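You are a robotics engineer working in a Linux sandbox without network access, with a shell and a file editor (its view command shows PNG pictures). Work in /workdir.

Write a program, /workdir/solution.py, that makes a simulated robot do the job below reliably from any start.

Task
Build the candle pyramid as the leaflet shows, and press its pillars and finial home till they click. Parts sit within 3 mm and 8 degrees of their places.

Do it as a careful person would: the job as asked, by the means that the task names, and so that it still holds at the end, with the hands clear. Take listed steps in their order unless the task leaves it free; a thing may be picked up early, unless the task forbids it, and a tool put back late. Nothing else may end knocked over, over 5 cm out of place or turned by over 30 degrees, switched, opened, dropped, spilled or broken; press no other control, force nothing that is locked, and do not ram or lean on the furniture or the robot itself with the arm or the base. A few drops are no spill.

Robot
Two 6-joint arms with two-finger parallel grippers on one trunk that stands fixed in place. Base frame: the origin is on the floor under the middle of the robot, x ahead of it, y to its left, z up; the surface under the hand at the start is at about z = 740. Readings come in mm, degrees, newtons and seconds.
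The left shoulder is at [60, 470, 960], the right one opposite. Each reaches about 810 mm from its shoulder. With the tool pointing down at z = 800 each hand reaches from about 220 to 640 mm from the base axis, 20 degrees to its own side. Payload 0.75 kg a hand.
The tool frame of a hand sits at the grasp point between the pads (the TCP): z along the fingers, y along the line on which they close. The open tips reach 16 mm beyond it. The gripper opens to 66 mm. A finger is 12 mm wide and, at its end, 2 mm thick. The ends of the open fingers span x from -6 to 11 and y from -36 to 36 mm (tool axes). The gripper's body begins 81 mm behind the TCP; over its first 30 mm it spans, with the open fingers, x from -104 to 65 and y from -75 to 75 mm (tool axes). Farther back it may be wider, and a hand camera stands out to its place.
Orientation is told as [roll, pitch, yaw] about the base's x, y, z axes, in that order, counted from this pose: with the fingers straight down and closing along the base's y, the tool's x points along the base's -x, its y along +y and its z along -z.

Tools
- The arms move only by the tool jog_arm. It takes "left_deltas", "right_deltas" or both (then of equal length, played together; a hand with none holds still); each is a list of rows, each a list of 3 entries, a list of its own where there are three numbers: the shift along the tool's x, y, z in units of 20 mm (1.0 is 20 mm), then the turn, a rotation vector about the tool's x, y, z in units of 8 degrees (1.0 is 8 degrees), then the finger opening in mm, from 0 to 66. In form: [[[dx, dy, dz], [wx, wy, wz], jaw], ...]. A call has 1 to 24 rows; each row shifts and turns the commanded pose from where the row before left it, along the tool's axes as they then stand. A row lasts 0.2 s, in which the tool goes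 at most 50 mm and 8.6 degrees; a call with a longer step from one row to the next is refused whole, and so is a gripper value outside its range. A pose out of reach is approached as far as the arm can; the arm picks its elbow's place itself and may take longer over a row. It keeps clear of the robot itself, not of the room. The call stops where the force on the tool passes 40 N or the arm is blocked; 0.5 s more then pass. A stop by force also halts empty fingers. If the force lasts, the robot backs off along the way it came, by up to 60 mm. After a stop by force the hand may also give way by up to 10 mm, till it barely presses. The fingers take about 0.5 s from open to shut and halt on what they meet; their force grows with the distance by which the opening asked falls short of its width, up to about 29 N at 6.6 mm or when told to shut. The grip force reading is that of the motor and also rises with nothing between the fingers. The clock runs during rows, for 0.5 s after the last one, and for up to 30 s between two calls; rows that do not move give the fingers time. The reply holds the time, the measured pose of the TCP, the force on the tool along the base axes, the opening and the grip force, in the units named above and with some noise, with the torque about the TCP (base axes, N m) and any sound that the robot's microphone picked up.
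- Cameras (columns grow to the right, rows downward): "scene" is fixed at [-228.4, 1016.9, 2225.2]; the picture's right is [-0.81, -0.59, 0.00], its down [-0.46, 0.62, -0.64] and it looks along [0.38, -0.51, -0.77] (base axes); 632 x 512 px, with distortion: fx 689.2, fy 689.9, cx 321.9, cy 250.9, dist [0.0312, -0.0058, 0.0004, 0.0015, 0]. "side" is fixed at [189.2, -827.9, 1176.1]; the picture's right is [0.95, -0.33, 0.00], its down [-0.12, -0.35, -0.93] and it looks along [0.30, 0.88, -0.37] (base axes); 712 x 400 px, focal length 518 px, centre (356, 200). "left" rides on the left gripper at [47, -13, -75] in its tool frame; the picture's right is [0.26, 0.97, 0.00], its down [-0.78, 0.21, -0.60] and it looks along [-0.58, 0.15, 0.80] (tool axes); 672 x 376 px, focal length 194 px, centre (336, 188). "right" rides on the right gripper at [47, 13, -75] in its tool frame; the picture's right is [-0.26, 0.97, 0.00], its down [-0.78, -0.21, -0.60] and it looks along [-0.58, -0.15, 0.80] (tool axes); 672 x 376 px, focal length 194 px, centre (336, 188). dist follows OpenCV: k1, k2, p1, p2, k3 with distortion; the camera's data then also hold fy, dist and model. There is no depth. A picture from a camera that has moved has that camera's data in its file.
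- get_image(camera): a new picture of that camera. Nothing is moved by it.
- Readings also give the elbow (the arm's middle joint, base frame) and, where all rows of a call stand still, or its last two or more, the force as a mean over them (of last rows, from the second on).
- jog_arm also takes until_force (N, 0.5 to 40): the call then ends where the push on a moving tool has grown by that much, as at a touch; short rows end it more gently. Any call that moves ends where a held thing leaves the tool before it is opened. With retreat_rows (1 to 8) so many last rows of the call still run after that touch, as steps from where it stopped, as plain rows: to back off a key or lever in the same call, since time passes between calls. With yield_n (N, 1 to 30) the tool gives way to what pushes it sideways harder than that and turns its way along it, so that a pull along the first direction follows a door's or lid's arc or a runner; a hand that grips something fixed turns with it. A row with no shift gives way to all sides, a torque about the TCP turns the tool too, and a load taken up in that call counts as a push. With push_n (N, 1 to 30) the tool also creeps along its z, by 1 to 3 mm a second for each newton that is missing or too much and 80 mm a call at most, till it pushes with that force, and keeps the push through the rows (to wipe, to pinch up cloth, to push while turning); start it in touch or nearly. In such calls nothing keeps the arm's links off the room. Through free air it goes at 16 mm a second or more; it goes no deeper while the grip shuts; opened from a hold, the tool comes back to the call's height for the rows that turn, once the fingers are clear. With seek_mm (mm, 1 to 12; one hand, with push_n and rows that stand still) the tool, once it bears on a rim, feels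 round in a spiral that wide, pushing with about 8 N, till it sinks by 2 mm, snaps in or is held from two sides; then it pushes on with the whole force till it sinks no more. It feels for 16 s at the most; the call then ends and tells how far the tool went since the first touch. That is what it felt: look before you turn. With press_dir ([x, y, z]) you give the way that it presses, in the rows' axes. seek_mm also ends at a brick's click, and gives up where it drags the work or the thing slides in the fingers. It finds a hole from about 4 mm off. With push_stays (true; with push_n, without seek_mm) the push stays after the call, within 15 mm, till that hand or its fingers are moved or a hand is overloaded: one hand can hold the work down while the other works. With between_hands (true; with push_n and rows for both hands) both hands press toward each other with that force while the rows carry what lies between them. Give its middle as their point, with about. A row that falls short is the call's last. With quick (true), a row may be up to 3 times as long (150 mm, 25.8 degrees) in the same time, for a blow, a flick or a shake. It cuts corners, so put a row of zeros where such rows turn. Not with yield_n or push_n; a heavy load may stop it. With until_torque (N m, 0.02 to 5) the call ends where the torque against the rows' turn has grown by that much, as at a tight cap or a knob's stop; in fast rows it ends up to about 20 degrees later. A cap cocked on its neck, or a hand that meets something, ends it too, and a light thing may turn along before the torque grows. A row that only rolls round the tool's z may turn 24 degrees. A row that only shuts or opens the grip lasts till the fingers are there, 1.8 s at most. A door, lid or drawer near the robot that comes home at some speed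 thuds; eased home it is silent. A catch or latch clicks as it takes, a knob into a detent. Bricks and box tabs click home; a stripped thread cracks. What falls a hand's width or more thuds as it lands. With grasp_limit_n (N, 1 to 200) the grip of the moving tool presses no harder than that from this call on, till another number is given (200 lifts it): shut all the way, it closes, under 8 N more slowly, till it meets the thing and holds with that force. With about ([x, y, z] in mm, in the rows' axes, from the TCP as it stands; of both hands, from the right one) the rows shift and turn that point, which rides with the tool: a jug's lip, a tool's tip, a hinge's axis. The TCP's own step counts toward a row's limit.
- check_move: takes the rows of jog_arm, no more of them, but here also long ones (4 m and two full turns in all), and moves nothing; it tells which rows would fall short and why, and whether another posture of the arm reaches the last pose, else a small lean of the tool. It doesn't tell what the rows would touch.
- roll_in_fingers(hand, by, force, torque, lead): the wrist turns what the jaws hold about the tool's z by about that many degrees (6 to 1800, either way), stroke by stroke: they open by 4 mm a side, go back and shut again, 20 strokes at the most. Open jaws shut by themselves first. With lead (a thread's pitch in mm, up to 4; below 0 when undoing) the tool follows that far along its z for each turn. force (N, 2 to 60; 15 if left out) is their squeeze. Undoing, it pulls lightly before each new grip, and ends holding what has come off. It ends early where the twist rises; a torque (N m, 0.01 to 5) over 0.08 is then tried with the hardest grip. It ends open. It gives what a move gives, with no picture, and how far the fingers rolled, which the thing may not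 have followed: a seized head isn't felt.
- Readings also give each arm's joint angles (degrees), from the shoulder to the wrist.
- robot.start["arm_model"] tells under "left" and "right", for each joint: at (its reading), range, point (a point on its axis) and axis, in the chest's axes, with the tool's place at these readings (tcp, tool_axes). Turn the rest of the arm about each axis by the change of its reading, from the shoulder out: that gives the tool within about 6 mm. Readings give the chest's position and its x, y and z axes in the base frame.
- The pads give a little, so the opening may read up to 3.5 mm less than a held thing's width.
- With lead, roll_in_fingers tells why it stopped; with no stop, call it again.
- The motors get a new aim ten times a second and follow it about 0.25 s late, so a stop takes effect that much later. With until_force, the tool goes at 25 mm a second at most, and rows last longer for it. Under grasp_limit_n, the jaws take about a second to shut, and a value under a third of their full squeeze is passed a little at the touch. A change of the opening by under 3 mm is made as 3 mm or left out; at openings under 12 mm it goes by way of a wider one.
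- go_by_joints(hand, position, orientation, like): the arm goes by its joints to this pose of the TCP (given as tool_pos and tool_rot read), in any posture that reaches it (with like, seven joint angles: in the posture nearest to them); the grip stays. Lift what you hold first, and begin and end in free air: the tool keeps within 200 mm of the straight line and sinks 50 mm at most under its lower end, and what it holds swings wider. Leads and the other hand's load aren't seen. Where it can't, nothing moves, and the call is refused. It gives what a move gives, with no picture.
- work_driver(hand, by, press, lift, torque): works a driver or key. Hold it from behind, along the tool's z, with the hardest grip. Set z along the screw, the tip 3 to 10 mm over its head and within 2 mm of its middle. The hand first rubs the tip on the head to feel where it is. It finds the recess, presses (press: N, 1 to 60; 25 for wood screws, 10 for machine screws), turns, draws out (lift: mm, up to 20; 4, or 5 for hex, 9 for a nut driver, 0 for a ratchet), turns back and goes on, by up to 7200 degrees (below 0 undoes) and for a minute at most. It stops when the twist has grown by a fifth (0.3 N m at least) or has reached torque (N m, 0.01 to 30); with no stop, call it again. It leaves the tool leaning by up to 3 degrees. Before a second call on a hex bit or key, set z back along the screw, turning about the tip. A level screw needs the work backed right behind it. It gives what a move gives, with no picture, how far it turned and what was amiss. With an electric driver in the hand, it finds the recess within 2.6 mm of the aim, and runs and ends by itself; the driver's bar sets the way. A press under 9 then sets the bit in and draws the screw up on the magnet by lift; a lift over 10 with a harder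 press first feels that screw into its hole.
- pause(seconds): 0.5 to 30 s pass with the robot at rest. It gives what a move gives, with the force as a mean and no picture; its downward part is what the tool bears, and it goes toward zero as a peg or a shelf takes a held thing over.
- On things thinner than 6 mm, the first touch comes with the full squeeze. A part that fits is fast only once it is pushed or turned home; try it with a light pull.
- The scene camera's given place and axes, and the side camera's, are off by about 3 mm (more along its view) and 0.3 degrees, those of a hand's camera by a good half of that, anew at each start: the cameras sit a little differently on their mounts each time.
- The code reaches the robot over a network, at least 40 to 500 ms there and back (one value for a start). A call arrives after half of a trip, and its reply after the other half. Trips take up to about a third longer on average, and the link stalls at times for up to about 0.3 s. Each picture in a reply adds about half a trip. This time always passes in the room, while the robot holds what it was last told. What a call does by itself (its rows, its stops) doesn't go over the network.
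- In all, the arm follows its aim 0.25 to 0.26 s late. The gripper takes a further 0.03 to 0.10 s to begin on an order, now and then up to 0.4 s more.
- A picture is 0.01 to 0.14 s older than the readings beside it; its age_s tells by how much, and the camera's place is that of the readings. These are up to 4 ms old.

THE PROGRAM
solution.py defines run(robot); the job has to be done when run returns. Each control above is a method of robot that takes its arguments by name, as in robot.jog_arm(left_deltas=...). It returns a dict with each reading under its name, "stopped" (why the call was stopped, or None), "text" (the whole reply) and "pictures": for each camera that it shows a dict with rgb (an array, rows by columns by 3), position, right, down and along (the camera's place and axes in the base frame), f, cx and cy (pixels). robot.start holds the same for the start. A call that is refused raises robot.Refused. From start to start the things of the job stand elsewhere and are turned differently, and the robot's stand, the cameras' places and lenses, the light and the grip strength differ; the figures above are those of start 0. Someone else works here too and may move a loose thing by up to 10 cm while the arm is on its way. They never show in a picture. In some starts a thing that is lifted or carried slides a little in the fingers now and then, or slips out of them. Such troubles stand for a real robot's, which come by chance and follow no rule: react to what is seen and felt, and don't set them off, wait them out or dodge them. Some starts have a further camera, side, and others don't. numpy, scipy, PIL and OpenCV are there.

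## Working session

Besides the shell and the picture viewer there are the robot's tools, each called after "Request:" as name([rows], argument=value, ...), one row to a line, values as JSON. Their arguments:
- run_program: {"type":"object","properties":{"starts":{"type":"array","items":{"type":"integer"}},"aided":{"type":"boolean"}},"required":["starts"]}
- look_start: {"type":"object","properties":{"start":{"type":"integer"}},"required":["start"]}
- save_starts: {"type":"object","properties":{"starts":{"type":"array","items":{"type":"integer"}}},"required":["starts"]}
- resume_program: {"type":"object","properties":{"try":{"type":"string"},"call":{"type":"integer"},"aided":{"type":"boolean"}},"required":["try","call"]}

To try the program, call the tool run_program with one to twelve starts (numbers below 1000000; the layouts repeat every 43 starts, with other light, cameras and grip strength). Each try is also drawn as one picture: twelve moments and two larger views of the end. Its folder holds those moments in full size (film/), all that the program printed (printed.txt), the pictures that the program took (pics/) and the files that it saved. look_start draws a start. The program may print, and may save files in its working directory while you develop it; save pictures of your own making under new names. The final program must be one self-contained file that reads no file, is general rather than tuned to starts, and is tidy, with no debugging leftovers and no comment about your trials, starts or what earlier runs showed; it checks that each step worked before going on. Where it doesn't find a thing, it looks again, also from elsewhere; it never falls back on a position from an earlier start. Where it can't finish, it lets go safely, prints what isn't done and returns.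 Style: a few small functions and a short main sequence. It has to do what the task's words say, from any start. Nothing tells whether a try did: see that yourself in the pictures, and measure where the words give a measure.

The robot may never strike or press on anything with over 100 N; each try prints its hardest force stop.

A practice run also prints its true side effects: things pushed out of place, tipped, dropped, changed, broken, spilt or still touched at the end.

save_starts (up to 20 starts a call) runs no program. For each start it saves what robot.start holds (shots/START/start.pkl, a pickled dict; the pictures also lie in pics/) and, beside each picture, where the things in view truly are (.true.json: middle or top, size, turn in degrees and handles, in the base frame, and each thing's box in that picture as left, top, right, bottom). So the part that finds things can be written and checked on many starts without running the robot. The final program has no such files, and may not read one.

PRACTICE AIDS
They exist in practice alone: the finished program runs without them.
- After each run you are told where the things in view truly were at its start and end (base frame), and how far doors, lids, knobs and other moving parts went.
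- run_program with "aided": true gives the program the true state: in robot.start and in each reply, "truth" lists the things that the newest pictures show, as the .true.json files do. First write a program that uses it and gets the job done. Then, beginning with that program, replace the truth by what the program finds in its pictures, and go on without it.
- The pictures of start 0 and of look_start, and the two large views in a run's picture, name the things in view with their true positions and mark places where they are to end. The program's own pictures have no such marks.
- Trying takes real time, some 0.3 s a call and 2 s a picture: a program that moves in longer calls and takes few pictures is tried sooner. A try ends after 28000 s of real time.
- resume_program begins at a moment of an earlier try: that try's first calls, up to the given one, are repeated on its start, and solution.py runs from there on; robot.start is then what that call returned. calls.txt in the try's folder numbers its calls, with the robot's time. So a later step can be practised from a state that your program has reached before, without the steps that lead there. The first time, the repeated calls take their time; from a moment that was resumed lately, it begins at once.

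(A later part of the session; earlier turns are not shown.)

View /workdir/v/a.png

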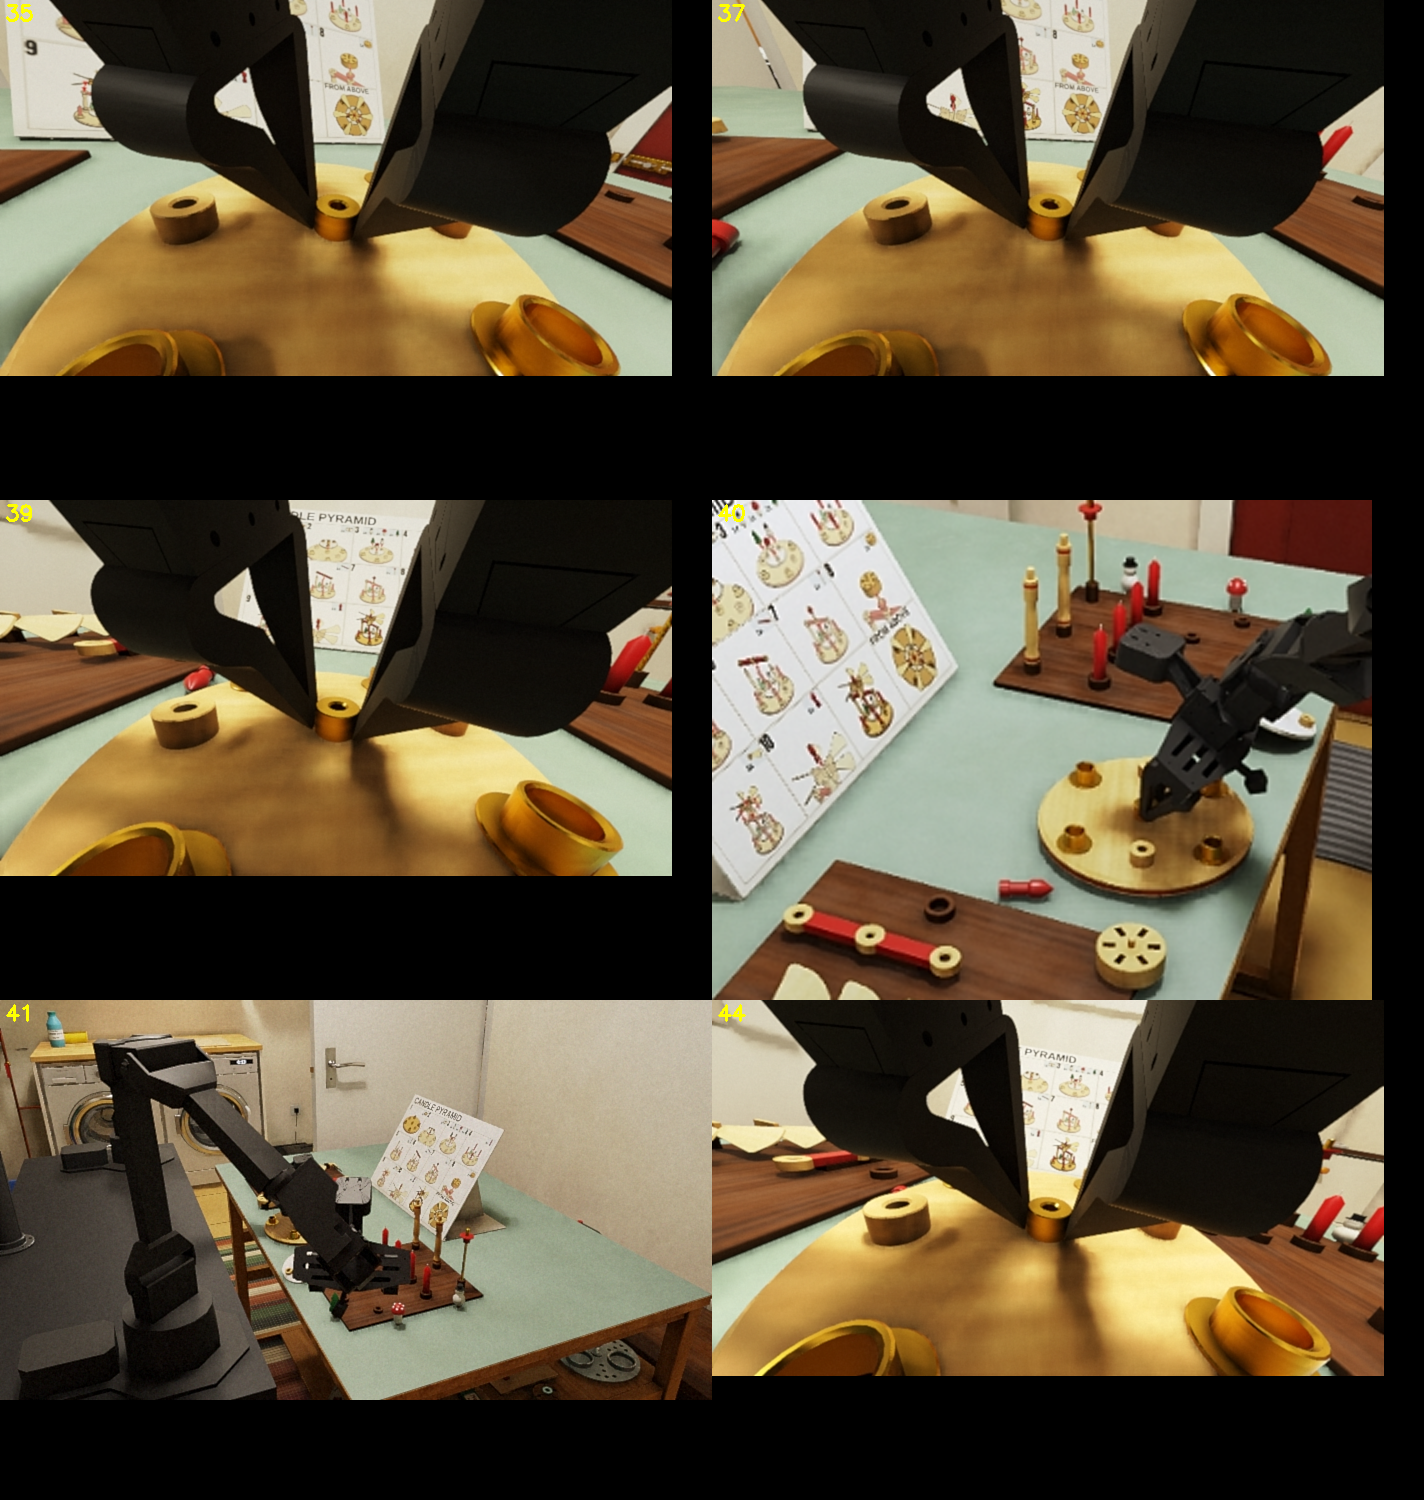

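```bash
cd /workdir; wc -l src/*; cat src/p1_geo.py src/p2_shapes.py
```

```text
    65 src/p1_geo.py
   117 src/p2_shapes.py
    55 src/p3_parts.txt
    99 src/p3z_nodes.py
   193 src/p4_view.py
   230 src/p5_arm.py
   296 src/p6_fit.py
   269 src/p7_plan.py
   346 src/p8_shop.py
   561 src/p9_skills.py
  2231 total
# ---------------------------------------------------------------- geometry

UP = np.array([0.0, 0.0, 1.0])
TABLE_Z = 740.0
BOARD_Z = 748.0


def unit(v):
    return v / np.maximum(np.linalg.norm(v, axis=-1, keepdims=True), 1e-9)


def shift(x=0.0, y=0.0, z=0.0):
    T = np.eye(4)
    T[:3, 3] = x, y, z
    return T


def turn(axis, degrees):
    """Rotation about the x, y or z axis as a 4 x 4 pose."""
    i, j = {"x": (1, 2), "y": (2, 0), "z": (0, 1)}[axis]
    T = np.eye(4)
    T[i, i] = T[j, j] = math.cos(math.radians(degrees))
    T[j, i] = math.sin(math.radians(degrees))
    T[i, j] = -T[j, i]
    return T


def pose(position, rotation):
    T = np.eye(4)
    T[:3, :3], T[:3, 3] = rotation, position
    return T


def inverse(T):
    return pose(-T[:3, :3].T @ T[:3, 3], T[:3, :3].T)


def apply(T, points):
    return np.asarray(points, float) @ T[:3, :3].T + T[:3, 3]


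def nudged(T, step):
    """T shifted by step[:3] (mm) and turned about its origin by step[3:] (degrees), in outer axes."""
    return pose(T[:3, 3] + step[:3], cv2.Rodrigues(np.radians(step[3:]))[0] @ T[:3, :3])


def step_between(A, B):
    """The step that nudges A into B."""
    spin = Rotation.from_matrix(B[:3, :3] @ A[:3, :3].T).as_rotvec(degrees=True)
    return np.r_[B[:3, 3] - A[:3, 3], spin]


def angle_between(a, b):
    return math.degrees(math.acos(np.clip(unit(a) @ unit(b), -1, 1)))


def bearing(v):
    return math.degrees(math.atan2(v[1], v[0]))


def tool_pose(x, y, z, heading, tilt):
    """A tool pose whose fingers lean from straight down toward a heading."""
    return shift(x, y, z) @ turn("z", heading) @ turn("y", 180 - tilt)


# ---------------------------------------------------------------- shapes

TABLE, BOARD, WOOD, BLADE, WHITE, RED, GREEN, BRASS, HOLE, BLACK = range(10)


def turned(colour, *profile, at=(0, 0)):
    """A convex solid of revolution from (z, radius) pairs."""
    n = 8 * int(np.clip(round(max(r for _, r in profile) ** 0.5 * 0.8), 2, 8))
    a = np.arange(n) * 2 * np.pi / n
    grow = 2 / (1 + math.cos(np.pi / n))
    rings = [np.c_[at[0] + grow * r * np.cos(a), at[1] + grow * r * np.sin(a), 0 * a + z] for z, r in profile]
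    return [(colour, np.array(rings))]


def rod(colour, z0, z1, radius, at=(0, 0)):
    return turned(colour, (z0, radius), (z1, radius), at=at)


def socket(colour, z0, z1, radius, bore, at=(0, 0)):
    return rod(colour, z0, z1, radius, at) + rod(HOLE, z1, z1 + 0.05, bore, at)


def stack(colour, *levels):
    """A convex solid from rectangles (z, x0, x1, y0, y1)."""
    rings = [[(x0, y0, z), (x1, y0, z), (x1, y1, z), (x0, y1, z)] for z, x0, x1, y0, y1 in levels]
    return [(colour, np.array(rings, float))]


def block(colour, x0, x1, y0, y1, z0, z1):
    return stack(colour, (z0, x0, x1, y0, y1), (z1, x0, x1, y0, y1))


def leaf(colour, thickness, *outline):
    """A flat convex solid that is symmetric about x, from (x, half width) pairs."""
    ring = [(x, -w) for x, w in outline] + [(x, w) for x, w in outline[::-1]]
    return [(colour, np.array([[(x, y, z) for x, y in ring] for z in (-thickness / 2, thickness / 2)]))]


def copies(solids, poses):
    return [(colour, apply(T, rings)) for T in poses for colour, rings in solids]


def mirrored(solids):
    return [(colour, rings[:, ::-1] * [1, -1, 1]) for colour, rings in solids]


class Shape:
    """Convex solids with the face planes and edges that are needed to draw them."""

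    def __init__(self, solids):
        self.solids = solids
        self.colours = np.array([colour for colour, _ in solids])
        self.planes, edges = [], []
        for _, rings in solids:
            after = np.roll(rings, -1, 1)
            side = unit(np.cross(after[:-1] - rings[:-1] + after[1:] - rings[1:], rings[1:] - rings[:-1]))
            cap = np.ones_like(rings[:1]) * unit(np.cross(rings[0], after[0]).sum(0))
            faces = np.concatenate([-cap, side, cap])
            normals = np.vstack([-cap[0, 0], cap[0, 0], *side])
            anchors = np.vstack([rings[0, 0], rings[-1, 0], *rings[:-1]])
            self.planes.append((normals, (normals * anchors).sum(1)))
            edges.append(np.stack([rings, after, faces[:-1], faces[1:]], 2).reshape(-1, 4, 3))
            edges.append(np.stack([rings[:-1], rings[1:], side, np.roll(side, 1, 1)], 2).reshape(-1, 4, 3))
        self.edges = np.concatenate(edges)
        self.sharp = (self.edges[:, 2] * self.edges[:, 3]).sum(1) < 0.75
        low = np.array([rings.min((0, 1)) for _, rings in solids])
        high = np.array([rings.max((0, 1)) for _, rings in solids])
        self.corners = np.stack([np.where(pick, high, low) for pick in np.ndindex(2, 2, 2)], 1)
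        self.middle = (low.min(0) + high.max(0)) / 2
        self.vertices = np.vstack([rings.reshape(-1, 3) for _, rings in solids])
        self.radius = np.linalg.norm(self.vertices - self.middle, axis=1).max()
        self.low, self.high = low, high

    def gaps(self, points, limit=15.0):
        """About how far each point lies outside the shape, up to a limit; below zero inside."""
        def within(xyz, low, high):
            inner = (xyz > (low - limit)[:, None]) & (xyz < (high + limit)[:, None])
            return np.flatnonzero(inner[0] & inner[1] & inner[2])
        gap = np.full(len(points), float(limit))
        near = within(points.T, self.low.min(0), self.high.max(0))
        xyz = np.ascontiguousarray(points.T[:, near])
        for low, high, (normals, offsets) in zip(self.low, self.high, self.planes if len(near) else []):
            index = within(xyz, low, high)
            gap[near[index]] = np.minimum(gap[near[index]], (normals @ xyz[:, index] - offsets[:, None]).max(0))
        return gap

    @functools.cache
    def skin(self, spacing):
        """Points on the surface about this far apart, and their colours."""
        points, colours = [], []
        for colour, rings in self.solids:
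            rings = np.concatenate([rings[:1].mean(1, keepdims=True) + 0 * rings[:1], rings,
                                    rings[-1:].mean(1, keepdims=True) + 0 * rings[:1]])
            for a, b in zip(rings, rings[1:]):
                up = np.linspace(0, 1, 2 + int(2 * np.linalg.norm(b - a, axis=1).max() / spacing))[:, None, None]
                ring = a + up * (b - a)
                side = np.roll(ring, -1, 1) - ring
                along = np.linspace(0, 1, 2 + int(2 * np.linalg.norm(side, axis=2).max() / spacing))[:-1]
                points.append((ring + along[:, None, None, None] * side).reshape(-1, 3))
                colours.append(np.full(len(points[-1]), colour))
        points, colours = np.vstack(points), np.concatenate(colours)
        index = np.unique(np.round(points / spacing) @ [1, 1e3, 1e6], return_index=True)[1]
        index = index[self.gaps(points[index], 1) > -0.2]
        return points[index], colours[index]

    def cast(self, origin, rays, k):
        """Distance along each ray to solid k (inf for a miss) and the normal there."""
        normals, offsets = self.planes[k]
        slope = rays @ normals.T + 1e-12
        t = (offsets - normals @ origin) / slope
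        entries = np.where(slope < 0, t, -np.inf)
        face = entries.argmax(1)
        enter = entries[np.arange(len(rays)), face]
        hit = (enter < np.where(slope > 0, t, np.inf).min(1)) & (enter > 0)
        return np.where(hit, enter, np.inf), normals[face]
```

```bash
cd /workdir; cat src/p3_parts.txt; cat src/p3z_nodes.py
```

```text
CUPS = [(x * 50, y * 60) for x in (1, -1) for y in (1, -1)]
PILLAR_SOCKETS = [(x * 66, 0) for x in (1, -1)]
FIGURE_SOCKETS = [turn("z", 60 + 120 * k) @ shift(31) for k in range(3)]
SLOTS = [turn("z", 60 * k) @ shift(17.6~) for k in range(6)]
CANDLE_STANDS = [(0, y) for y in (93, 31, -31, -93)]
PILLAR_STANDS = [(79.8~, 92.9~), (80~, -2.3~)]
SPINDLE_STAND = (79.9~, -96.9~)
FIGURE_STANDS = [(-65~, -41.9~), (-155.1~, -41.8~), (-110.1~, -101.9~)]
VANE_STANDS = [shift(-180.3~ + 48 * k, 147.8~, 17.2~) @ turn("z", -90) for k in range(6)]
FINIAL_STAND = (-30.1~, -60.8~)
DISC = 16.8~
PLATE = 22.1~

SOLIDS = {
    "base": rod(HOLE, 0, 11.3, 97.3) + turned(WOOD, (11.3, 97.7), (DISC, 92.8))
    + socket(BRASS, DISC, 29.7~, 10.7~, 4.2~)
    + copies(socket(WOOD, DISC, 29.6~, 10.7~, 4~), [shift(*at) for at in PILLAR_SOCKETS])
    + copies(rod(BRASS, DISC, DISC + 1, 15.5~) + socket(BRASS, DISC, 30.6~, 9.4~, 7.2~), [shift(*at) for at in CUPS]),
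    "turntable": rod(BRASS, 0, 18, 3) + rod(WHITE, 18, PLATE, 44) + socket(WOOD, PLATE, 41.6~, 7.6~, 2.9~)
    + copies(socket(WOOD, PLATE, 30.9~, 7.7~, 3.9~), FIGURE_SOCKETS),
    "fir": rod(WOOD, 0, 9, 3.5) + rod(WOOD, 9, 18, 5.5) + turned(GREEN, (18.3~, 12~), (32, 5.9~))
    + turned(GREEN, (31.9~, 10~), (44, 3.9~)) + turned(GREEN, (44.2~, 7.5~), (57, 0.5)),
    "toadstool": rod(WOOD, 0, 9, 3.5) + rod(WHITE, 8.7~, 31, 8~)
    + turned(RED, (30.2~, 12.4~), (34, 12.5~), (40, 10.3~), (43, 7.7~), (45, 2)),
    "snowman": rod(WOOD, 0, 9, 3.5) + turned(WHITE, (9.1~, 7.3~), (13, 10.8~), (19, 11.2~), (25, 11.1~), (30, 6))
    + turned(WHITE, (29, 5.5), (32, 7.4~), (37, 8.3~), (42.5, 7.5~)) + rod(BLACK, 42, 44.1~, 8.7~) + rod(BLACK, 43, 52.1~, 5.4~),
    "candle": turned(RED, (0, 6.9), (62.8~, 6.9), (69.6~, 1.5)),
    "pillar": rod(WOOD, 0, 14, 4) + rod(WOOD, 13, 25~, 8) + rod(RED, 17, 20.5, 8.2)
    + turned(WOOD, (24, 6.1~), (45, 7.5~), (82, 5.8~))
    + turned(WOOD, (82, 5.7), (91.6~, 7.5~), (113.9~, 8~)) + rod(RED, 106.3~, 109.8~, 8.2)
    + rod(WOOD, 113, 125.4~, 3.9~),
    "spindle": rod(BRASS, 0, 110, 2.6~) + rod(RED, 108~, 120, 7.2~) + rod(RED, 120.1~, 121.7~, 13.8~)
    + turned(BRASS, (121, 3.7), (135, 3.7), (137, 2)),
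    "yoke": block(RED, -60, 60, -8~, 8~, 0.9~, 9.8~)
    + copies(socket(WOOD, 0, 10, 11.9~, 4.2~), [shift(*at) for at in PILLAR_SOCKETS]) + socket(WOOD, 0, 10, 12.1~, 3.1~),
    "hub": rod(WOOD, 0, 18.9~, 27.1~) + rod(WOOD, 19, 28, 2.8~) + copies(block(HOLE, -5.2~, 4.8~, -2.4~, 2.4~, 19, 19.8), SLOTS),
    "vane": stack(WOOD, (-14.2, -3, 4.8, -1.3, 1.3), (-13, -3.9, 5.7, -2.2, 2.2), (0, -3.9, 5.7, -2.2, 2.2)) + block(WOOD, -3.8~, 25~, -2.6~, 2.5~, 0, 18.3~)
    + copies(leaf(BLADE, 1.5, (21.7~, 6.3~), (80.2~, 20.5~), (84.7~, 18.1~), (91~, 4.5~)), [shift(0, 0, 10~) @ turn("x", 39.3~)]),
    "finial": rod(HOLE, -0.05, 0, 3.4) + rod(RED, 0, 9~, 7.3~) + rod(RED, 8, 30, 5.1~) + turned(RED, (27, 5.1), (29.5~, 7.4~), (35.5~, 7.4~), (45.5~, 0.7)),
    "right board": block(BOARD, -182.5~, 111.3~, -131.1~, 127.1~, -8, 0)
    + copies(socket(BOARD, 0, 11.3~, 12.1~, 8.1~), [shift(*at) for at in CANDLE_STANDS])
    + copies(socket(BOARD, 0, 12.9~, 8.9~, 4.5), [shift(*at) for at in PILLAR_STANDS])
    + copies(socket(BOARD, 0, 7.2~, 9.1~, 4.6~), [shift(*at) for at in FIGURE_STANDS])
    + rod(BOARD, 0, 23~, 8.1~, SPINDLE_STAND) + socket(BOARD, 0, 15~, 9.3~, 4.5, (-125.7~, 69.5~)),
    "left board": block(BOARD, -207.9~, 86.7~, -90.2~, 168.5~, -8, 0) + socket(BOARD, 0, 9.4~, 12.5~, 8.1~, FINIAL_STAND)
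    + copies(block(BOARD, -8.4~, 9.6~, -6.9~, 6.6~, -16.5, -2.1~), VANE_STANDS),
    "leaflet": copies(block(WHITE, 0, 2, -210~, 210~, 0, 297~), [turn("y", 29~)]),
    "pyramid": rod(WOOD, 0, 140, 85) + rod(WOOD, 155, 205, 110),
    "palm": block(BLACK, -32, 32, -79, 79, -115, -77) + block(BLACK, 20, 69, -40, 40, -115, -68)
    + stack(BLACK, (-138, -80, -66, -29, 29), (-118, -116, -30, -29, 29), (-92, -105, -96, -29, 29))
    + block(BLACK, -70, 0, -29, 29, -140, -105) + block(BLACK, -42, 42, -48, 48, -245, -111),
    "finger": stack(BLACK, (-37, -19.4~, 19.2~, 4.7~, 27~), (-10, -9.4~, 14.5~, 2~, 15.5~), (15.6~, -0.3~, 9.2~, -0.6~, 1.3~))
    + stack(BLACK, (-75, -23, 24, 8, 24), (-56, -25, 21, 6.3, 24), (-37, -19.6, 19, 5, 24))
    + copies(rod(BLACK, 4, 24.8~, 9~), [shift(19.1~, 0, -48.6~) @ turn("x", -90)]),
}
# ---------------------------------------------------------------- estimated poses

class Node:
    """A pose that is kept relative to a parent node (None: the base frame)."""

    def __init__(self, local, parent=None):
        self.local, self.parent, self.slot = local, parent, None

    @property
    def T(self):
        return self.parent.T @ self.local if self.parent else self.local

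    def lineage(self):
        return [self] + (self.parent.lineage() if self.parent else [])

    def spread(self):
        """The step in base axes that each of the node's six unknowns causes."""
        return np.kron(np.eye(2), self.T[:3, :3])

    def correct(self, step):
        self.local = self.local @ nudged(np.eye(4), step)


class Body(Node):
    """A thing with a shape."""

    def __init__(self, kind, local, parent=None):
        super().__init__(local, parent)
        self.kind, self.shape = kind, SHAPES[kind]
        self.seat, self.clicked = None, False

    @property
    def middle(self):
        return apply(self.T, self.shape.middle)


def lever(offset):
    """Turns a step about one point into the same step about a point at this offset."""
    M = np.eye(6)
    M[:3, 3:] = np.radians(np.cross(offset, np.eye(3)))
    return M


class Belief:
    """The joint uncertainty of all estimated poses: the covariance of a Kalman filter."""

    def __init__(self):
        self.nodes, self.P = [], np.zeros((0, 0))

    def reset(self, node, sigma, frame=None):
        """Forget what is known of a node's pose on its parent, but for these spreads."""
        if node not in self.nodes:
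            node.slot = slice(len(self.P), len(self.P) + 6)
            self.nodes.append(node)
            self.P = np.pad(self.P, (0, 6))
        self.P[node.slot] = self.P[:, node.slot] = 0
        self.loosen(node, sigma, frame)
        return node

    def loosen(self, node, sigma, frame=None):
        """Add uncertainty (mm and degrees) along and about the axes of a frame, by default the node's own."""
        A = np.eye(6)
        if frame is not None:
            relative = inverse(node.T) @ frame
            A = lever(-relative[:3, 3]) @ np.kron(np.eye(2), relative[:3, :3])
        self.P[node.slot, node.slot] += A * np.square(sigma) @ A.T

    def attach(self, body, parent, T, sigma, frame=None):
        body.parent, body.local = parent, inverse(parent.T) @ T if parent else T
        return self.reset(body, sigma, frame)

    def fade(self, node, kept, sigma):
        """Let a node's pose drift back toward its parent's, keeping this share of the difference."""
        node.local = nudged(np.eye(4), kept * step_between(np.eye(4), node.local))
        self.P[node.slot] *= kept
        self.P[:, node.slot] *= kept
        self.loosen(node, np.multiply(sigma, math.sqrt(1 - kept ** 2)))

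    def sensitivity(self, node, point):
        """The node's step about a point per unit of each unknown."""
        G = np.zeros((6, len(self.P)))
        for link in node.lineage():
            if link.slot:
                G[:, link.slot] = lever(point - link.T[:3, 3]) @ link.spread()
        return G

    def correct(self, step):
        for node in self.nodes:
            node.correct(step[node.slot])

    def save(self):
        return self.P.copy(), [vars(node).copy() for node in self.nodes]

    def restore(self, saved):
        self.P = saved[0].copy()
        for node, fields in zip(self.nodes, saved[1]):
            vars(node).update(fields)
```

```bash
cd /workdir; cat src/p4_view.py src/p5_arm.py
```

```text
# ---------------------------------------------------------------- pictures

SAMPLE_GAP = 2.5
LIT_TABLE = np.array([175, 185, 162])
SEARCH = np.arange(-8.0, 8.1, 0.5)


def colour_features(rgb):
    r, g, b = np.moveaxis(np.log(rgb + 10.0), -1, 0)
    return np.stack([(r + g + b) / 3, r - g, b - g], -1)


def colour_table():
    """For 64 levels of red, green and blue: how well each colour class explains them (0 to 1)."""
    features = colour_features(np.moveaxis(np.mgrid[2:256:4, 2:256:4, 2:256:4], 0, -1).reshape(-1, 3))
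    fit = np.zeros((len(features), BLACK + 1), np.float32)
    for colour, mean, root in COLOURS:
        z = (features - mean) @ np.array(root)
        fit[:, colour] += abs(np.linalg.det(root)) * (1 + (z * z).sum(1) / 6) ** -4.5
    return (fit / (fit.max(1, keepdims=True) + 0.01)) ** 0.7


def table_gain(pictures):
    """The colour gain that gives the lit table, which fills most of the work area, its usual colour."""
    spots, samples = np.mgrid[280:680:6, -600:600:6, TABLE_Z:TABLE_Z + 1].reshape(3, -1).T, []
    for view in map(View, pictures):
        uv = view.project(spots)
        u, v = uv[view.inside(uv) & (np.linalg.norm(spots - view.T[:3, 3], axis=1) < 450)].astype(int).T
        samples.append(view.rgb[v, u])
    rgb = np.vstack(samples)
    rgb = rgb[colour_features(rgb)[:, 0] > 4.5]
    chroma = colour_features(rgb)[:, 1:]
    table = rgb[np.linalg.norm(chroma - np.median(chroma, 0), axis=1) < 0.08]
    low, high = np.percentile(table.sum(1), (50, 85))
    return LIT_TABLE / np.median(table[(table.sum(1) >= low) & (table.sum(1) <= high)], 0)


def camera_pose(picture):
    axes = np.array([picture[k] for k in ("right", "down", "along")]).T
    return pose(picture["position"], Rotation.from_matrix(axes).as_matrix())


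class View:
    """One picture of a hand camera, and the camera's pose."""

    def __init__(self, picture, gain=1.0):
        self.rgb = picture["rgb"].astype(np.float32) * np.float32(gain)
        self.f, self.centre = picture["f"], np.array([picture["cx"], picture["cy"]]) - PIXEL_OFFSET
        self.size = np.array(self.rgb.shape[1::-1])
        self.T = camera_pose(picture)
        level = np.minimum(cv2.GaussianBlur(self.rgb, (0, 0), 0.6), 255).astype(np.int32) // 4
        self.code = (level[..., 0] * 64 + level[..., 1]) * 64 + level[..., 2]

    def pixels(self, points):
        """Pixels of points in the camera's frame."""
        return self.centre + self.f * points[..., :2] / np.maximum(points[..., 2:], 1.0)

    def project(self, points):
        return self.pixels(apply(inverse(self.T), points))

    def rays(self, uv):
        return np.c_[(uv - self.centre) / self.f, np.ones(len(uv))] @ self.T[:3, :3].T

    def inside(self, uv, margin=2):
        return ((uv > margin) & (uv < self.size - 1 - margin)).all(-1)

    def agreement(self, uv, colour):
        """How well the pixels at uv show these colours (0 to 1)."""
        u, v = (np.clip(uv[..., k] + 0.5, 0, self.size[k] - 1).astype(int) for k in (0, 1))
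        return COLOUR_FIT[self.code[v, u], colour]

    def cast(self, uv, bodies):
        """What the model shows at these pixels: depth, body index (-1: none), colour and normal."""
        rays = self.rays(uv)
        depth = np.where(rays[:, 2] < -0.01, (TABLE_Z - 0.3 - self.T[2, 3]) / np.minimum(rays[:, 2], -0.01), 1e5)
        owner, colour, normal = np.full(len(uv), -1), np.full(len(uv), TABLE), np.tile(UP, (len(uv), 1))
        for i, body in enumerate(bodies):
            corners = apply(inverse(self.T) @ body.T, body.shape.corners)
            box = self.pixels(corners)
            low, high = box.min(1), box.max(1)
            behind = corners[..., 2].min(1) < 1
            low[behind], high[behind] = -1e9, 1e9
            near = np.flatnonzero(((uv > low.min(0)) & (uv < high.max(0))).all(1))
            if not len(near):
                continue
            origin, local = apply(inverse(body.T), self.T[:3, 3]), rays[near] @ body.T[:3, :3]
            u, v = uv[near].T
            within = (u > low[:, :1]) & (u < high[:, :1]) & (v > low[:, 1:]) & (v < high[:, 1:])
            for k in np.flatnonzero(within.any(1)):
                t, n = body.shape.cast(origin, local[within[k]], k)
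                index = near[within[k]]
                closer = t < depth[index]
                index = index[closer]
                depth[index], owner[index], colour[index] = t[closer], i, body.shape.colours[k]
                normal[index] = n[closer] @ body.T[:3, :3].T
        return depth, owner, colour, normal

    def paint(self, bodies):
        """A quick picture of the colours that the model expects."""
        canvas = np.full(self.code.shape, TABLE, np.uint8)
        solids = [(colour, apply(body.T, rings.reshape(-1, 3))) for body in bodies for colour, rings in body.shape.solids]
        for colour, points in sorted(solids, key=lambda solid: solid[1][:, 2].max()):
            points = apply(inverse(self.T), points)
            if points[:, 2].max() > 5:
                hull = cv2.convexHull(np.clip(self.pixels(points) * 4, -1e5, 1e5).astype(np.int32))
                cv2.fillConvexPoly(canvas, hull, int(colour), shift=2)
        return canvas

    def outline(self, body):
        """Evenly spaced points on a body's silhouette and creases, with their directions (camera frame)."""
        T = inverse(self.T) @ body.T
        a, b, first, second = np.moveaxis(body.shape.edges, 1, 0)
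        eye = inverse(T)[:3, 3] - a
        front = np.c_[(eye * first).sum(1), (eye * second).sum(1)] > 0
        index = np.flatnonzero((front[:, 0] != front[:, 1]) | (front[:, 0] & body.shape.sharp))
        a, b = apply(T, a[index]), apply(T, b[index])
        pieces = np.ceil(np.linalg.norm(b - a, axis=1) / 10 + 1e-9).astype(int)
        edge = np.repeat(np.arange(len(index)), pieces)
        start = (np.arange(len(edge)) - (np.cumsum(pieces) - pieces)[edge]) / pieces[edge]
        p, q = (a[edge] + (b - a)[edge] * s[:, None] for s in (start, start + 1 / pieces[edge]))
        seen = (np.minimum(p[:, 2], q[:, 2]) > 15) & (self.inside(self.pixels(p)) | self.inside(self.pixels(q)))
        ends = np.r_[0, np.cumsum(np.linalg.norm(self.pixels(q) - self.pixels(p), axis=1) * seen)]
        at = np.arange(SAMPLE_GAP / 2, ends[-1], SAMPLE_GAP)
        piece = np.searchsorted(ends, at) - 1
        edge = edge[piece]
        along = start[piece] + (at - ends[piece]) / np.diff(ends)[piece] / pieces[edge]
        return a[edge] + (b - a)[edge] * along[:, None], unit(b - a)[edge], np.c_[index[edge], along]


class Edges:
    """The edges of some bodies that the model expects to be visible in a view."""

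    def __init__(self, view, bodies, wanted):
        outlines = [view.outline(bodies[i]) for i in wanted]
        self.body = np.repeat(wanted, [len(o[0]) for o in outlines])
        points, tangents, self.source = (np.concatenate(column) for column in zip(*outlines))
        self.uv, self.depth, self.points = view.pixels(points), points[:, 2], apply(view.T, points)
        self.across = unit((view.pixels(points + 0.1 * tangents) - self.uv)[:, ::-1] * [1, -1])
        self.keep(view.inside(self.uv, 4) & (view.cast(self.uv, bodies)[0] > self.depth - 0.4))
        sides = np.concatenate([self.uv - 0.9 * self.across, self.uv + 0.9 * self.across])
        _, owner, colour, normal = (x.reshape(2, len(self.uv), *x.shape[1:]) for x in view.cast(sides, bodies))
        self.colour, self.owner, self.lit = colour.T, owner.T, normal[1, :, 2] - normal[0, :, 2]
        crease = ((normal[0] * normal[1]).sum(1) < 0.6) & (colour[0] != BLACK)
        self.keep(((colour[0] != colour[1]) | crease) & (self.owner == self.body[:, None]).any(1))
        finger = np.array([body.kind.endswith("finger") for body in bodies] + [False])
        self.keep(finger[self.body] | ~finger[self.owner].any(1))

    def keep(self, mask):
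        self.__dict__ = {name: value[mask] for name, value in vars(self).items()}

    def evidence(self, view, scale=1.0):
        """For each edge and each offset across it: how much the picture looks like this edge there."""
        scale = np.reshape(scale, (-1, 1))
        across = (scale * self.across)[:, None]
        uv = (self.uv[:, None] + SEARCH[:, None] * across).astype(np.float32)
        along = (0.8 * across[..., ::-1] * [1, -1]).astype(np.float32)
        line = sum(cv2.remap(view.rgb, uv + k * along, None, cv2.INTER_CUBIC, borderMode=cv2.BORDER_REPLICATE)
                   for k in (-1, 0, 1)) / 3
        change = line[:, 3:] + line[:, 2:-1] - line[:, 1:-2] - line[:, :-3]
        slope = np.linalg.norm(change, axis=2) / 3
        left, peak, right = slope[:, :-2], slope[:, 1:-1], slope[:, 2:]
        is_peak = (peak >= left) & (peak > right)
        offset = SEARCH[2:-3] + 0.25 + 0.25 * (left - right) / np.minimum(left - 2 * peak + right, -1e-6) * is_peak
        contrast = peak / (line[:, 2:-3].mean(2) + 50)
        strength = is_peak * contrast ** 2 / (contrast ** 2 + 0.1 ** 2)
        for side, sign in enumerate((-1, 1)):
            beside = self.uv[:, None] + (offset + 1.4 * sign)[..., None] * across
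            colour = self.colour[:, side, None]
            strength *= 0.06 + np.maximum(view.agreement(beside, colour), 0.5 * (colour == HOLE))
        same = self.colour[:, 0] == self.colour[:, 1]
        brighter = np.where(same, np.tanh(3 * self.lit), np.tanh(4 * np.diff(LIGHTNESS[self.colour])[:, 0]))
        agrees = brighter[:, None] * change[:, 1:-1].sum(2) / (3 ** 1.5 * peak + 1e-6)
        return offset * scale, strength * np.clip(0.8 + agrees, 0.05, 1) * np.where(same, 0.6, 1)[:, None]

    def pull(self, view):
        """Pixels by which each edge moves across itself per mm that its point moves in the base frame."""
        tilt = -(self.across * (self.uv - view.centre)).sum(1) / view.f
        return view.f / self.depth[:, None] * np.c_[self.across, tilt] @ view.T[:3, :3].T

    def jacobian(self, view, centre):
        """Pixels per mm and degree of a step of the edges' body about this centre."""
        pull = self.pull(view)
        return np.c_[pull, np.cross(self.points - centre, pull) * np.pi / 180]


def soft_match(offset, strength, expected, sigma):
    """The likeliest miss of each edge from its expected offset, and the trust in it."""
    miss = offset - expected[:, None]
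    weight = strength * np.exp(-0.5 * (miss / np.reshape(sigma, (-1, 1))) ** 2)
    total = weight.sum(1)
    return (weight * miss).sum(1) / (total + 1e-9), total / (total + 0.15)


# ---------------------------------------------------------------- arms

SHOULDERS = {"left": (60, 470, 960), "right": (60, -470, 960)}
JOINT_LOW = np.array([-120, -95, 20, -168, 16, -168])
JOINT_HIGH = np.array([120, 68, 168, 168, 120, 168])
JOINT_SLACK = np.array([5, 1.5, 6, 8, 8, 8])
JOINT_AXES = (2, 1, 1, 0, 1, 0)
UPPER_ARM, FOREARM, HAND = (60, 0, 300), 300, 199.7
STIFFNESS = np.array([43, 265, 227, 78, 37, 10.4])
ARM_MODEL_ERROR = (0.25, 0.25, 0.25, 0.07, 0.07, 0.07)


class Trouble(Exception):
    """A step that didn't work out, with the thing that may be elsewhere than it was thought to be."""

    def __init__(self, text, suspect=None):
        super().__init__(text)
        self.suspect = suspect


def joint_frames(q):
    """The frames of the six joints and of the tool, seen from the shoulder."""
    links = (turn("z", q[0]), turn("y", q[1]), shift(*UPPER_ARM) @ turn("y", q[2] - 90),
             shift(FOREARM) @ turn("x", q[3]), turn("y", q[4]), turn("x", q[5]), shift(HAND) @ turn("y", 90))
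    return list(itertools.accumulate(links, np.matmul))


def joint_jacobian(q):
    """The tool's step (mm and degrees) per degree of each joint."""
    *frames, tool = joint_frames(q)
    axes = np.array([F[:3, k] for F, k in zip(frames, JOINT_AXES)])
    levers = tool[:3, 3] - np.array(frames)[:, :3, 3]
    return np.c_[np.radians(np.cross(axes, levers)), axes].T


def joint_solution(T):
    """Joints for tool poses seen from the shoulder, with the wrist bent down (out of reach: a straight arm)."""
    x, y, z = np.moveaxis(T[..., :3, 3] - HAND * T[..., :3, 2], -1, 0)
    upper, offset = math.hypot(*UPPER_ARM), math.atan2(UPPER_ARM[0], UPPER_ARM[2])
    waist, reach = np.arctan2(y, x), np.sqrt(x * x + y * y + z * z)
    lift = np.arccos(np.clip((upper ** 2 + reach ** 2 - FOREARM ** 2) / (2 * upper * reach), -1, 1))
    elbow = np.arccos(np.clip((reach ** 2 - upper ** 2 - FOREARM ** 2) / (2 * upper * FOREARM), -1, 1)) + offset
    shoulder = np.arctan2(np.hypot(x, y), z) - lift - offset
    slope = shoulder + elbow
    along = np.stack([np.cos(waist) * np.sin(slope), np.sin(waist) * np.sin(slope), np.cos(slope)], -1)
    across = np.stack([-np.sin(waist), np.cos(waist), 0 * waist], -1)
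    M = np.stack([along, across, np.cross(along, across)], -2) @ T[..., :3, :3]
    wrist = [np.arctan2(M[..., 1, 2], -M[..., 2, 2]), np.arccos(np.clip(M[..., 0, 2], -1, 1)),
             np.arctan2(M[..., 0, 1], -M[..., 0, 0])]
    return np.degrees(np.stack([waist, shoulder, elbow, *wrist], -1))


def friction_band(q):
    """Middle and half width of the band by which the motors' aim leads the joints (degrees)."""
    _, _, elbow, wrist, pitch, _, tool = joint_frames(q)
    levers = np.array([elbow[:3, 3], wrist[:3, 3] - elbow[:3, 3], 80 * tool[:3, 2]])
    loads = np.cross(UP, levers) / 100
    shoulder_load, elbow_load = np.array([[1, 0.8, 0.3], [0, 0.8, 0.3]]) @ loads @ elbow[:3, 1]
    middle = [0, -0.27 * shoulder_load, -0.15 * elbow_load, -0.6 * loads[2] @ wrist[:3, 0], 0, 0]
    return np.array(middle), np.array([0.11, 0.19 * max(shoulder_load, 1.5), 0.41, 0.08, 0.17, 0.04])


def rows_between(poses, opening):
    """The rows of jog_arm that lead through these tool poses."""
    steps = [step_between(np.eye(4), inverse(A) @ B) for A, B in zip(poses, poses[1:])]
    return [[(s[:3] / 20).tolist(), (s[3:] / 8).tolist(), float(opening)] for s in steps]


class Linkage(Node):
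    """The six joints, whose unknowns are the offsets of their readings."""

    def __init__(self, parent):
        super().__init__(np.eye(4), parent)
        self.q, self.offsets = np.zeros(6), np.zeros(6)

    def spread(self):
        return self.parent.spread() @ joint_jacobian(self.q + self.offsets)

    def correct(self, step):
        self.offsets = self.offsets + step
        self.local = joint_frames(self.q + self.offsets)[-1]


class Arm:
    """An arm with its gripper and camera. Joint values are readings; poses are estimates of the true ones."""

    def __init__(self, robot, side, belief):
        self.robot, self.side, self.belief = robot, side, belief
        self.stand = belief.reset(Node(shift(*SHOULDERS[side])), (5, 5, 5, 0.4, 0.4, 0.4))
        self.linkage = belief.reset(Linkage(self.stand), (0.7, 0.5, 0.5, 3, 3, 3))
        self.tool = belief.reset(Node(np.eye(4), self.linkage), ARM_MODEL_ERROR)
        self.mounts = [inverse(self.read_pose(robot.start)) @ camera_pose(robot.start["pictures"][side])]
        self.camera = belief.reset(Node(self.mounts[0], self.tool), (1.3, 1.3, 1.3, 0.2, 0.2, 0.2))
        self.fingers = [Body(kind, np.eye(4), self.tool) for kind in ("finger", "other finger")]
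        self.palm = Body("palm", np.eye(4), self.tool)
        self.read(robot.start)
        self.opening, self.gain, self.trim = 66.0, 1.0, np.zeros((2, 6))
        self.work = self.held = self.grip = None
        self.aim, self.astray = self.q + friction_band(self.q)[0], False

    @property
    def q(self):
        return self.linkage.q

    def read_pose(self, reply):
        spin = Rotation.from_euler("xyz", reply[self.side + "_tool_rot"], degrees=True).as_matrix()
        return pose(reply[self.side + "_tool_pos"], spin * [-1, 1, -1])

    def read(self, reply):
        self.width, self.force = reply[self.side + "_width"], np.array(reply[self.side + "_contact_force"])
        for finger, sign in zip(self.fingers, (1, -1)):
            finger.local = shift(0, sign * self.width / 2)
        self.reading = self.read_pose(reply)
        self.take_pose(self.reading)

    def take_pose(self, T):
        self.assume(joint_solution(inverse(shift(*SHOULDERS[self.side])) @ T))

    def assume(self, q):
        self.belief.fade(self.tool, math.exp(-(np.linalg.norm(q - self.q) + 1) / 25), ARM_MODEL_ERROR)
        self.linkage.q = q
        self.linkage.correct(np.zeros(6))

    def pose_at(self, q):
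        return self.stand.T @ joint_frames(q + self.linkage.offsets)[-1] @ self.tool.local

    def joints_for(self, T):
        return joint_solution(inverse(self.stand.T) @ T @ inverse(self.tool.local)) - self.linkage.offsets

    def lead(self, q, heading):
        """By how much the aim has to lead joints that move in these directions (-1 to 1)."""
        middle, half = friction_band(q)
        return middle + self.trim[0] + heading * (half + self.trim[1])

    def follow(self, path, speed=230.0, free=True):
        """Go through joint waypoints at about this speed (mm/s). Moves in free air improve the friction model."""
        if (np.minimum(path[-1] - JOINT_LOW, JOINT_HIGH - path[-1]) < -JOINT_SLACK).any():
            raise Trouble("out of reach")
        aims, points = [self.aim], [self.q, *path]
            heading = np.clip((b - a) / 0.05, -1, 1)
            aims += [a + self.lead(a, heading), b + self.lead(b, heading)]
        self.jog(paced(aims, speed))
        error = points[-1] - self.q
        dev_follow(self, error, heading, free)  #dev
        if free and (self.astray or np.abs(error).max() > 1.5):
            self.aim, self.astray = self.aim - 0.7 * error, False
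        elif free:
            self.trim += np.clip(error, -0.4, 0.4) * [0.2 + 0 * heading, 0.06 * heading]

    def slide(self, T, speed=120.0, free=True):
        """Move the tool along a straight line."""
        step = step_between(self.tool.T, T)
        shares = np.linspace(0, 1, 2 + int(np.linalg.norm(step[:3]) / 15))[1:]
        self.follow([self.joints_for(nudged(self.tool.T, share * step)) for share in shares], speed, free)

    def push_down(self, forces, give):
        """Push straight down at the fingertips, ever harder, till there is a click or the tool sinks by too much."""
        start, drift = self.tool.T, np.zeros(6)
        for force in forces:
            sunk = start[2, 3] - self.tool.T[2, 3]
            if self.work.clicked or sunk > give:
                break
            q = self.joints_for(shift(0, 0, -sunk) @ start)
            drift += 0.6 * (q - self.q)
            levers = np.degrees(lever(12 * start[:3, 2]) @ joint_jacobian(q + self.linkage.offsets))[2] / 1000
            bend = np.degrees(-force * levers / STIFFNESS)
            aims = paced([self.aim, q + drift + bend + self.lead(q, np.tanh(3 * bend))], 70)
            self.jog(aims + aims[-1:] * 2)
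            log("  push", force, "bend", bend, "force", self.force, "moved", step_between(start, self.tool.T), "dq", self.q - q, self.width)  #dev
        self.follow([self.q], 90, free=False)

    def jog(self, aims):
        """Send the motors through these aims, one row each."""
        for k in range(0, len(aims), 24):
            poses = [joint_frames(q)[-1] for q in [self.aim, *aims[k:k + 24]]]
            try:
                reply = self.robot.jog_arm(**{self.side + "_deltas": rows_between(poses, self.opening)})
            except self.robot.Refused as refusal:
                raise Trouble(str(refusal)) from refusal
            self.aim = aims[k:k + 24][-1]
            if self.work and re.search("heard:.*(snap|click)", reply["text"]):
                self.work.clicked = True
            self.read(reply)
            if reply["stopped"] or "out of reach" in reply["text"]:
                middle, half = friction_band(self.q)
                self.aim, self.astray = self.q + np.clip(0, middle - half, middle + half), True
                raise Trouble(reply["stopped"] or "out of reach")

    def set_opening(self, opening):
        self.opening = opening
        self.jog([self.aim] * 2)

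    def picture(self):
        picture = self.robot.get_image(camera=self.side)["pictures"][self.side]
        self.mounts.append(inverse(self.reading) @ camera_pose(picture))
        mount = nudged(self.mounts[0], np.mean([step_between(self.mounts[0], M) for M in self.mounts], 0))
        self.take_pose(camera_pose(picture) @ inverse(mount))
        return picture

    def view(self, picture, q):
        """The view of a picture that was taken at these joints."""
        view = View(picture, self.gain)
        view.arm, view.q = self, q
        return self.place(view)

    def place(self, view):
        """Give a view the pose that is now believed for it, with the fingers and what they hold."""
        now = self.tool.T
        then = self.pose_at(view.q) @ inverse(now)
        view.T = then @ self.camera.T
        view.hand = [Body(body.kind, then @ body.T) for body in self.fingers + [self.held] if body]
        return view


def paced(points, speed, swing=7.8):
    """Joint values, one per row, along straight joint paths through the points, with a soft start and end."""
    dense = np.vstack([points[0]] + [np.linspace(a, b, 2 + int(np.abs(b - a).max() / 6))[1:]
                                     for a, b in zip(points, points[1:])])
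    poses = [joint_frames(q)[-1] for q in dense]
    steps = np.array([step_between(A, B) for A, B in zip(poses, poses[1:])])
    effort = np.max([np.linalg.norm(steps[:, :3], axis=1) / (0.2 * speed), np.linalg.norm(steps[:, 3:], axis=1) / swing,
                     np.abs(np.diff(dense, axis=0)).max(1) / 12], 0)
    ends = np.r_[0, np.cumsum(effort + 1e-6)]
    count = math.ceil(ends[-1] + 1)
    shares = np.r_[0.5, np.ones(count - 2), 0.5]
    at = np.cumsum(shares) / shares.sum() * ends[-1]
    return list(np.array([np.interp(at, ends, column) for column in dense.T]).T)
```

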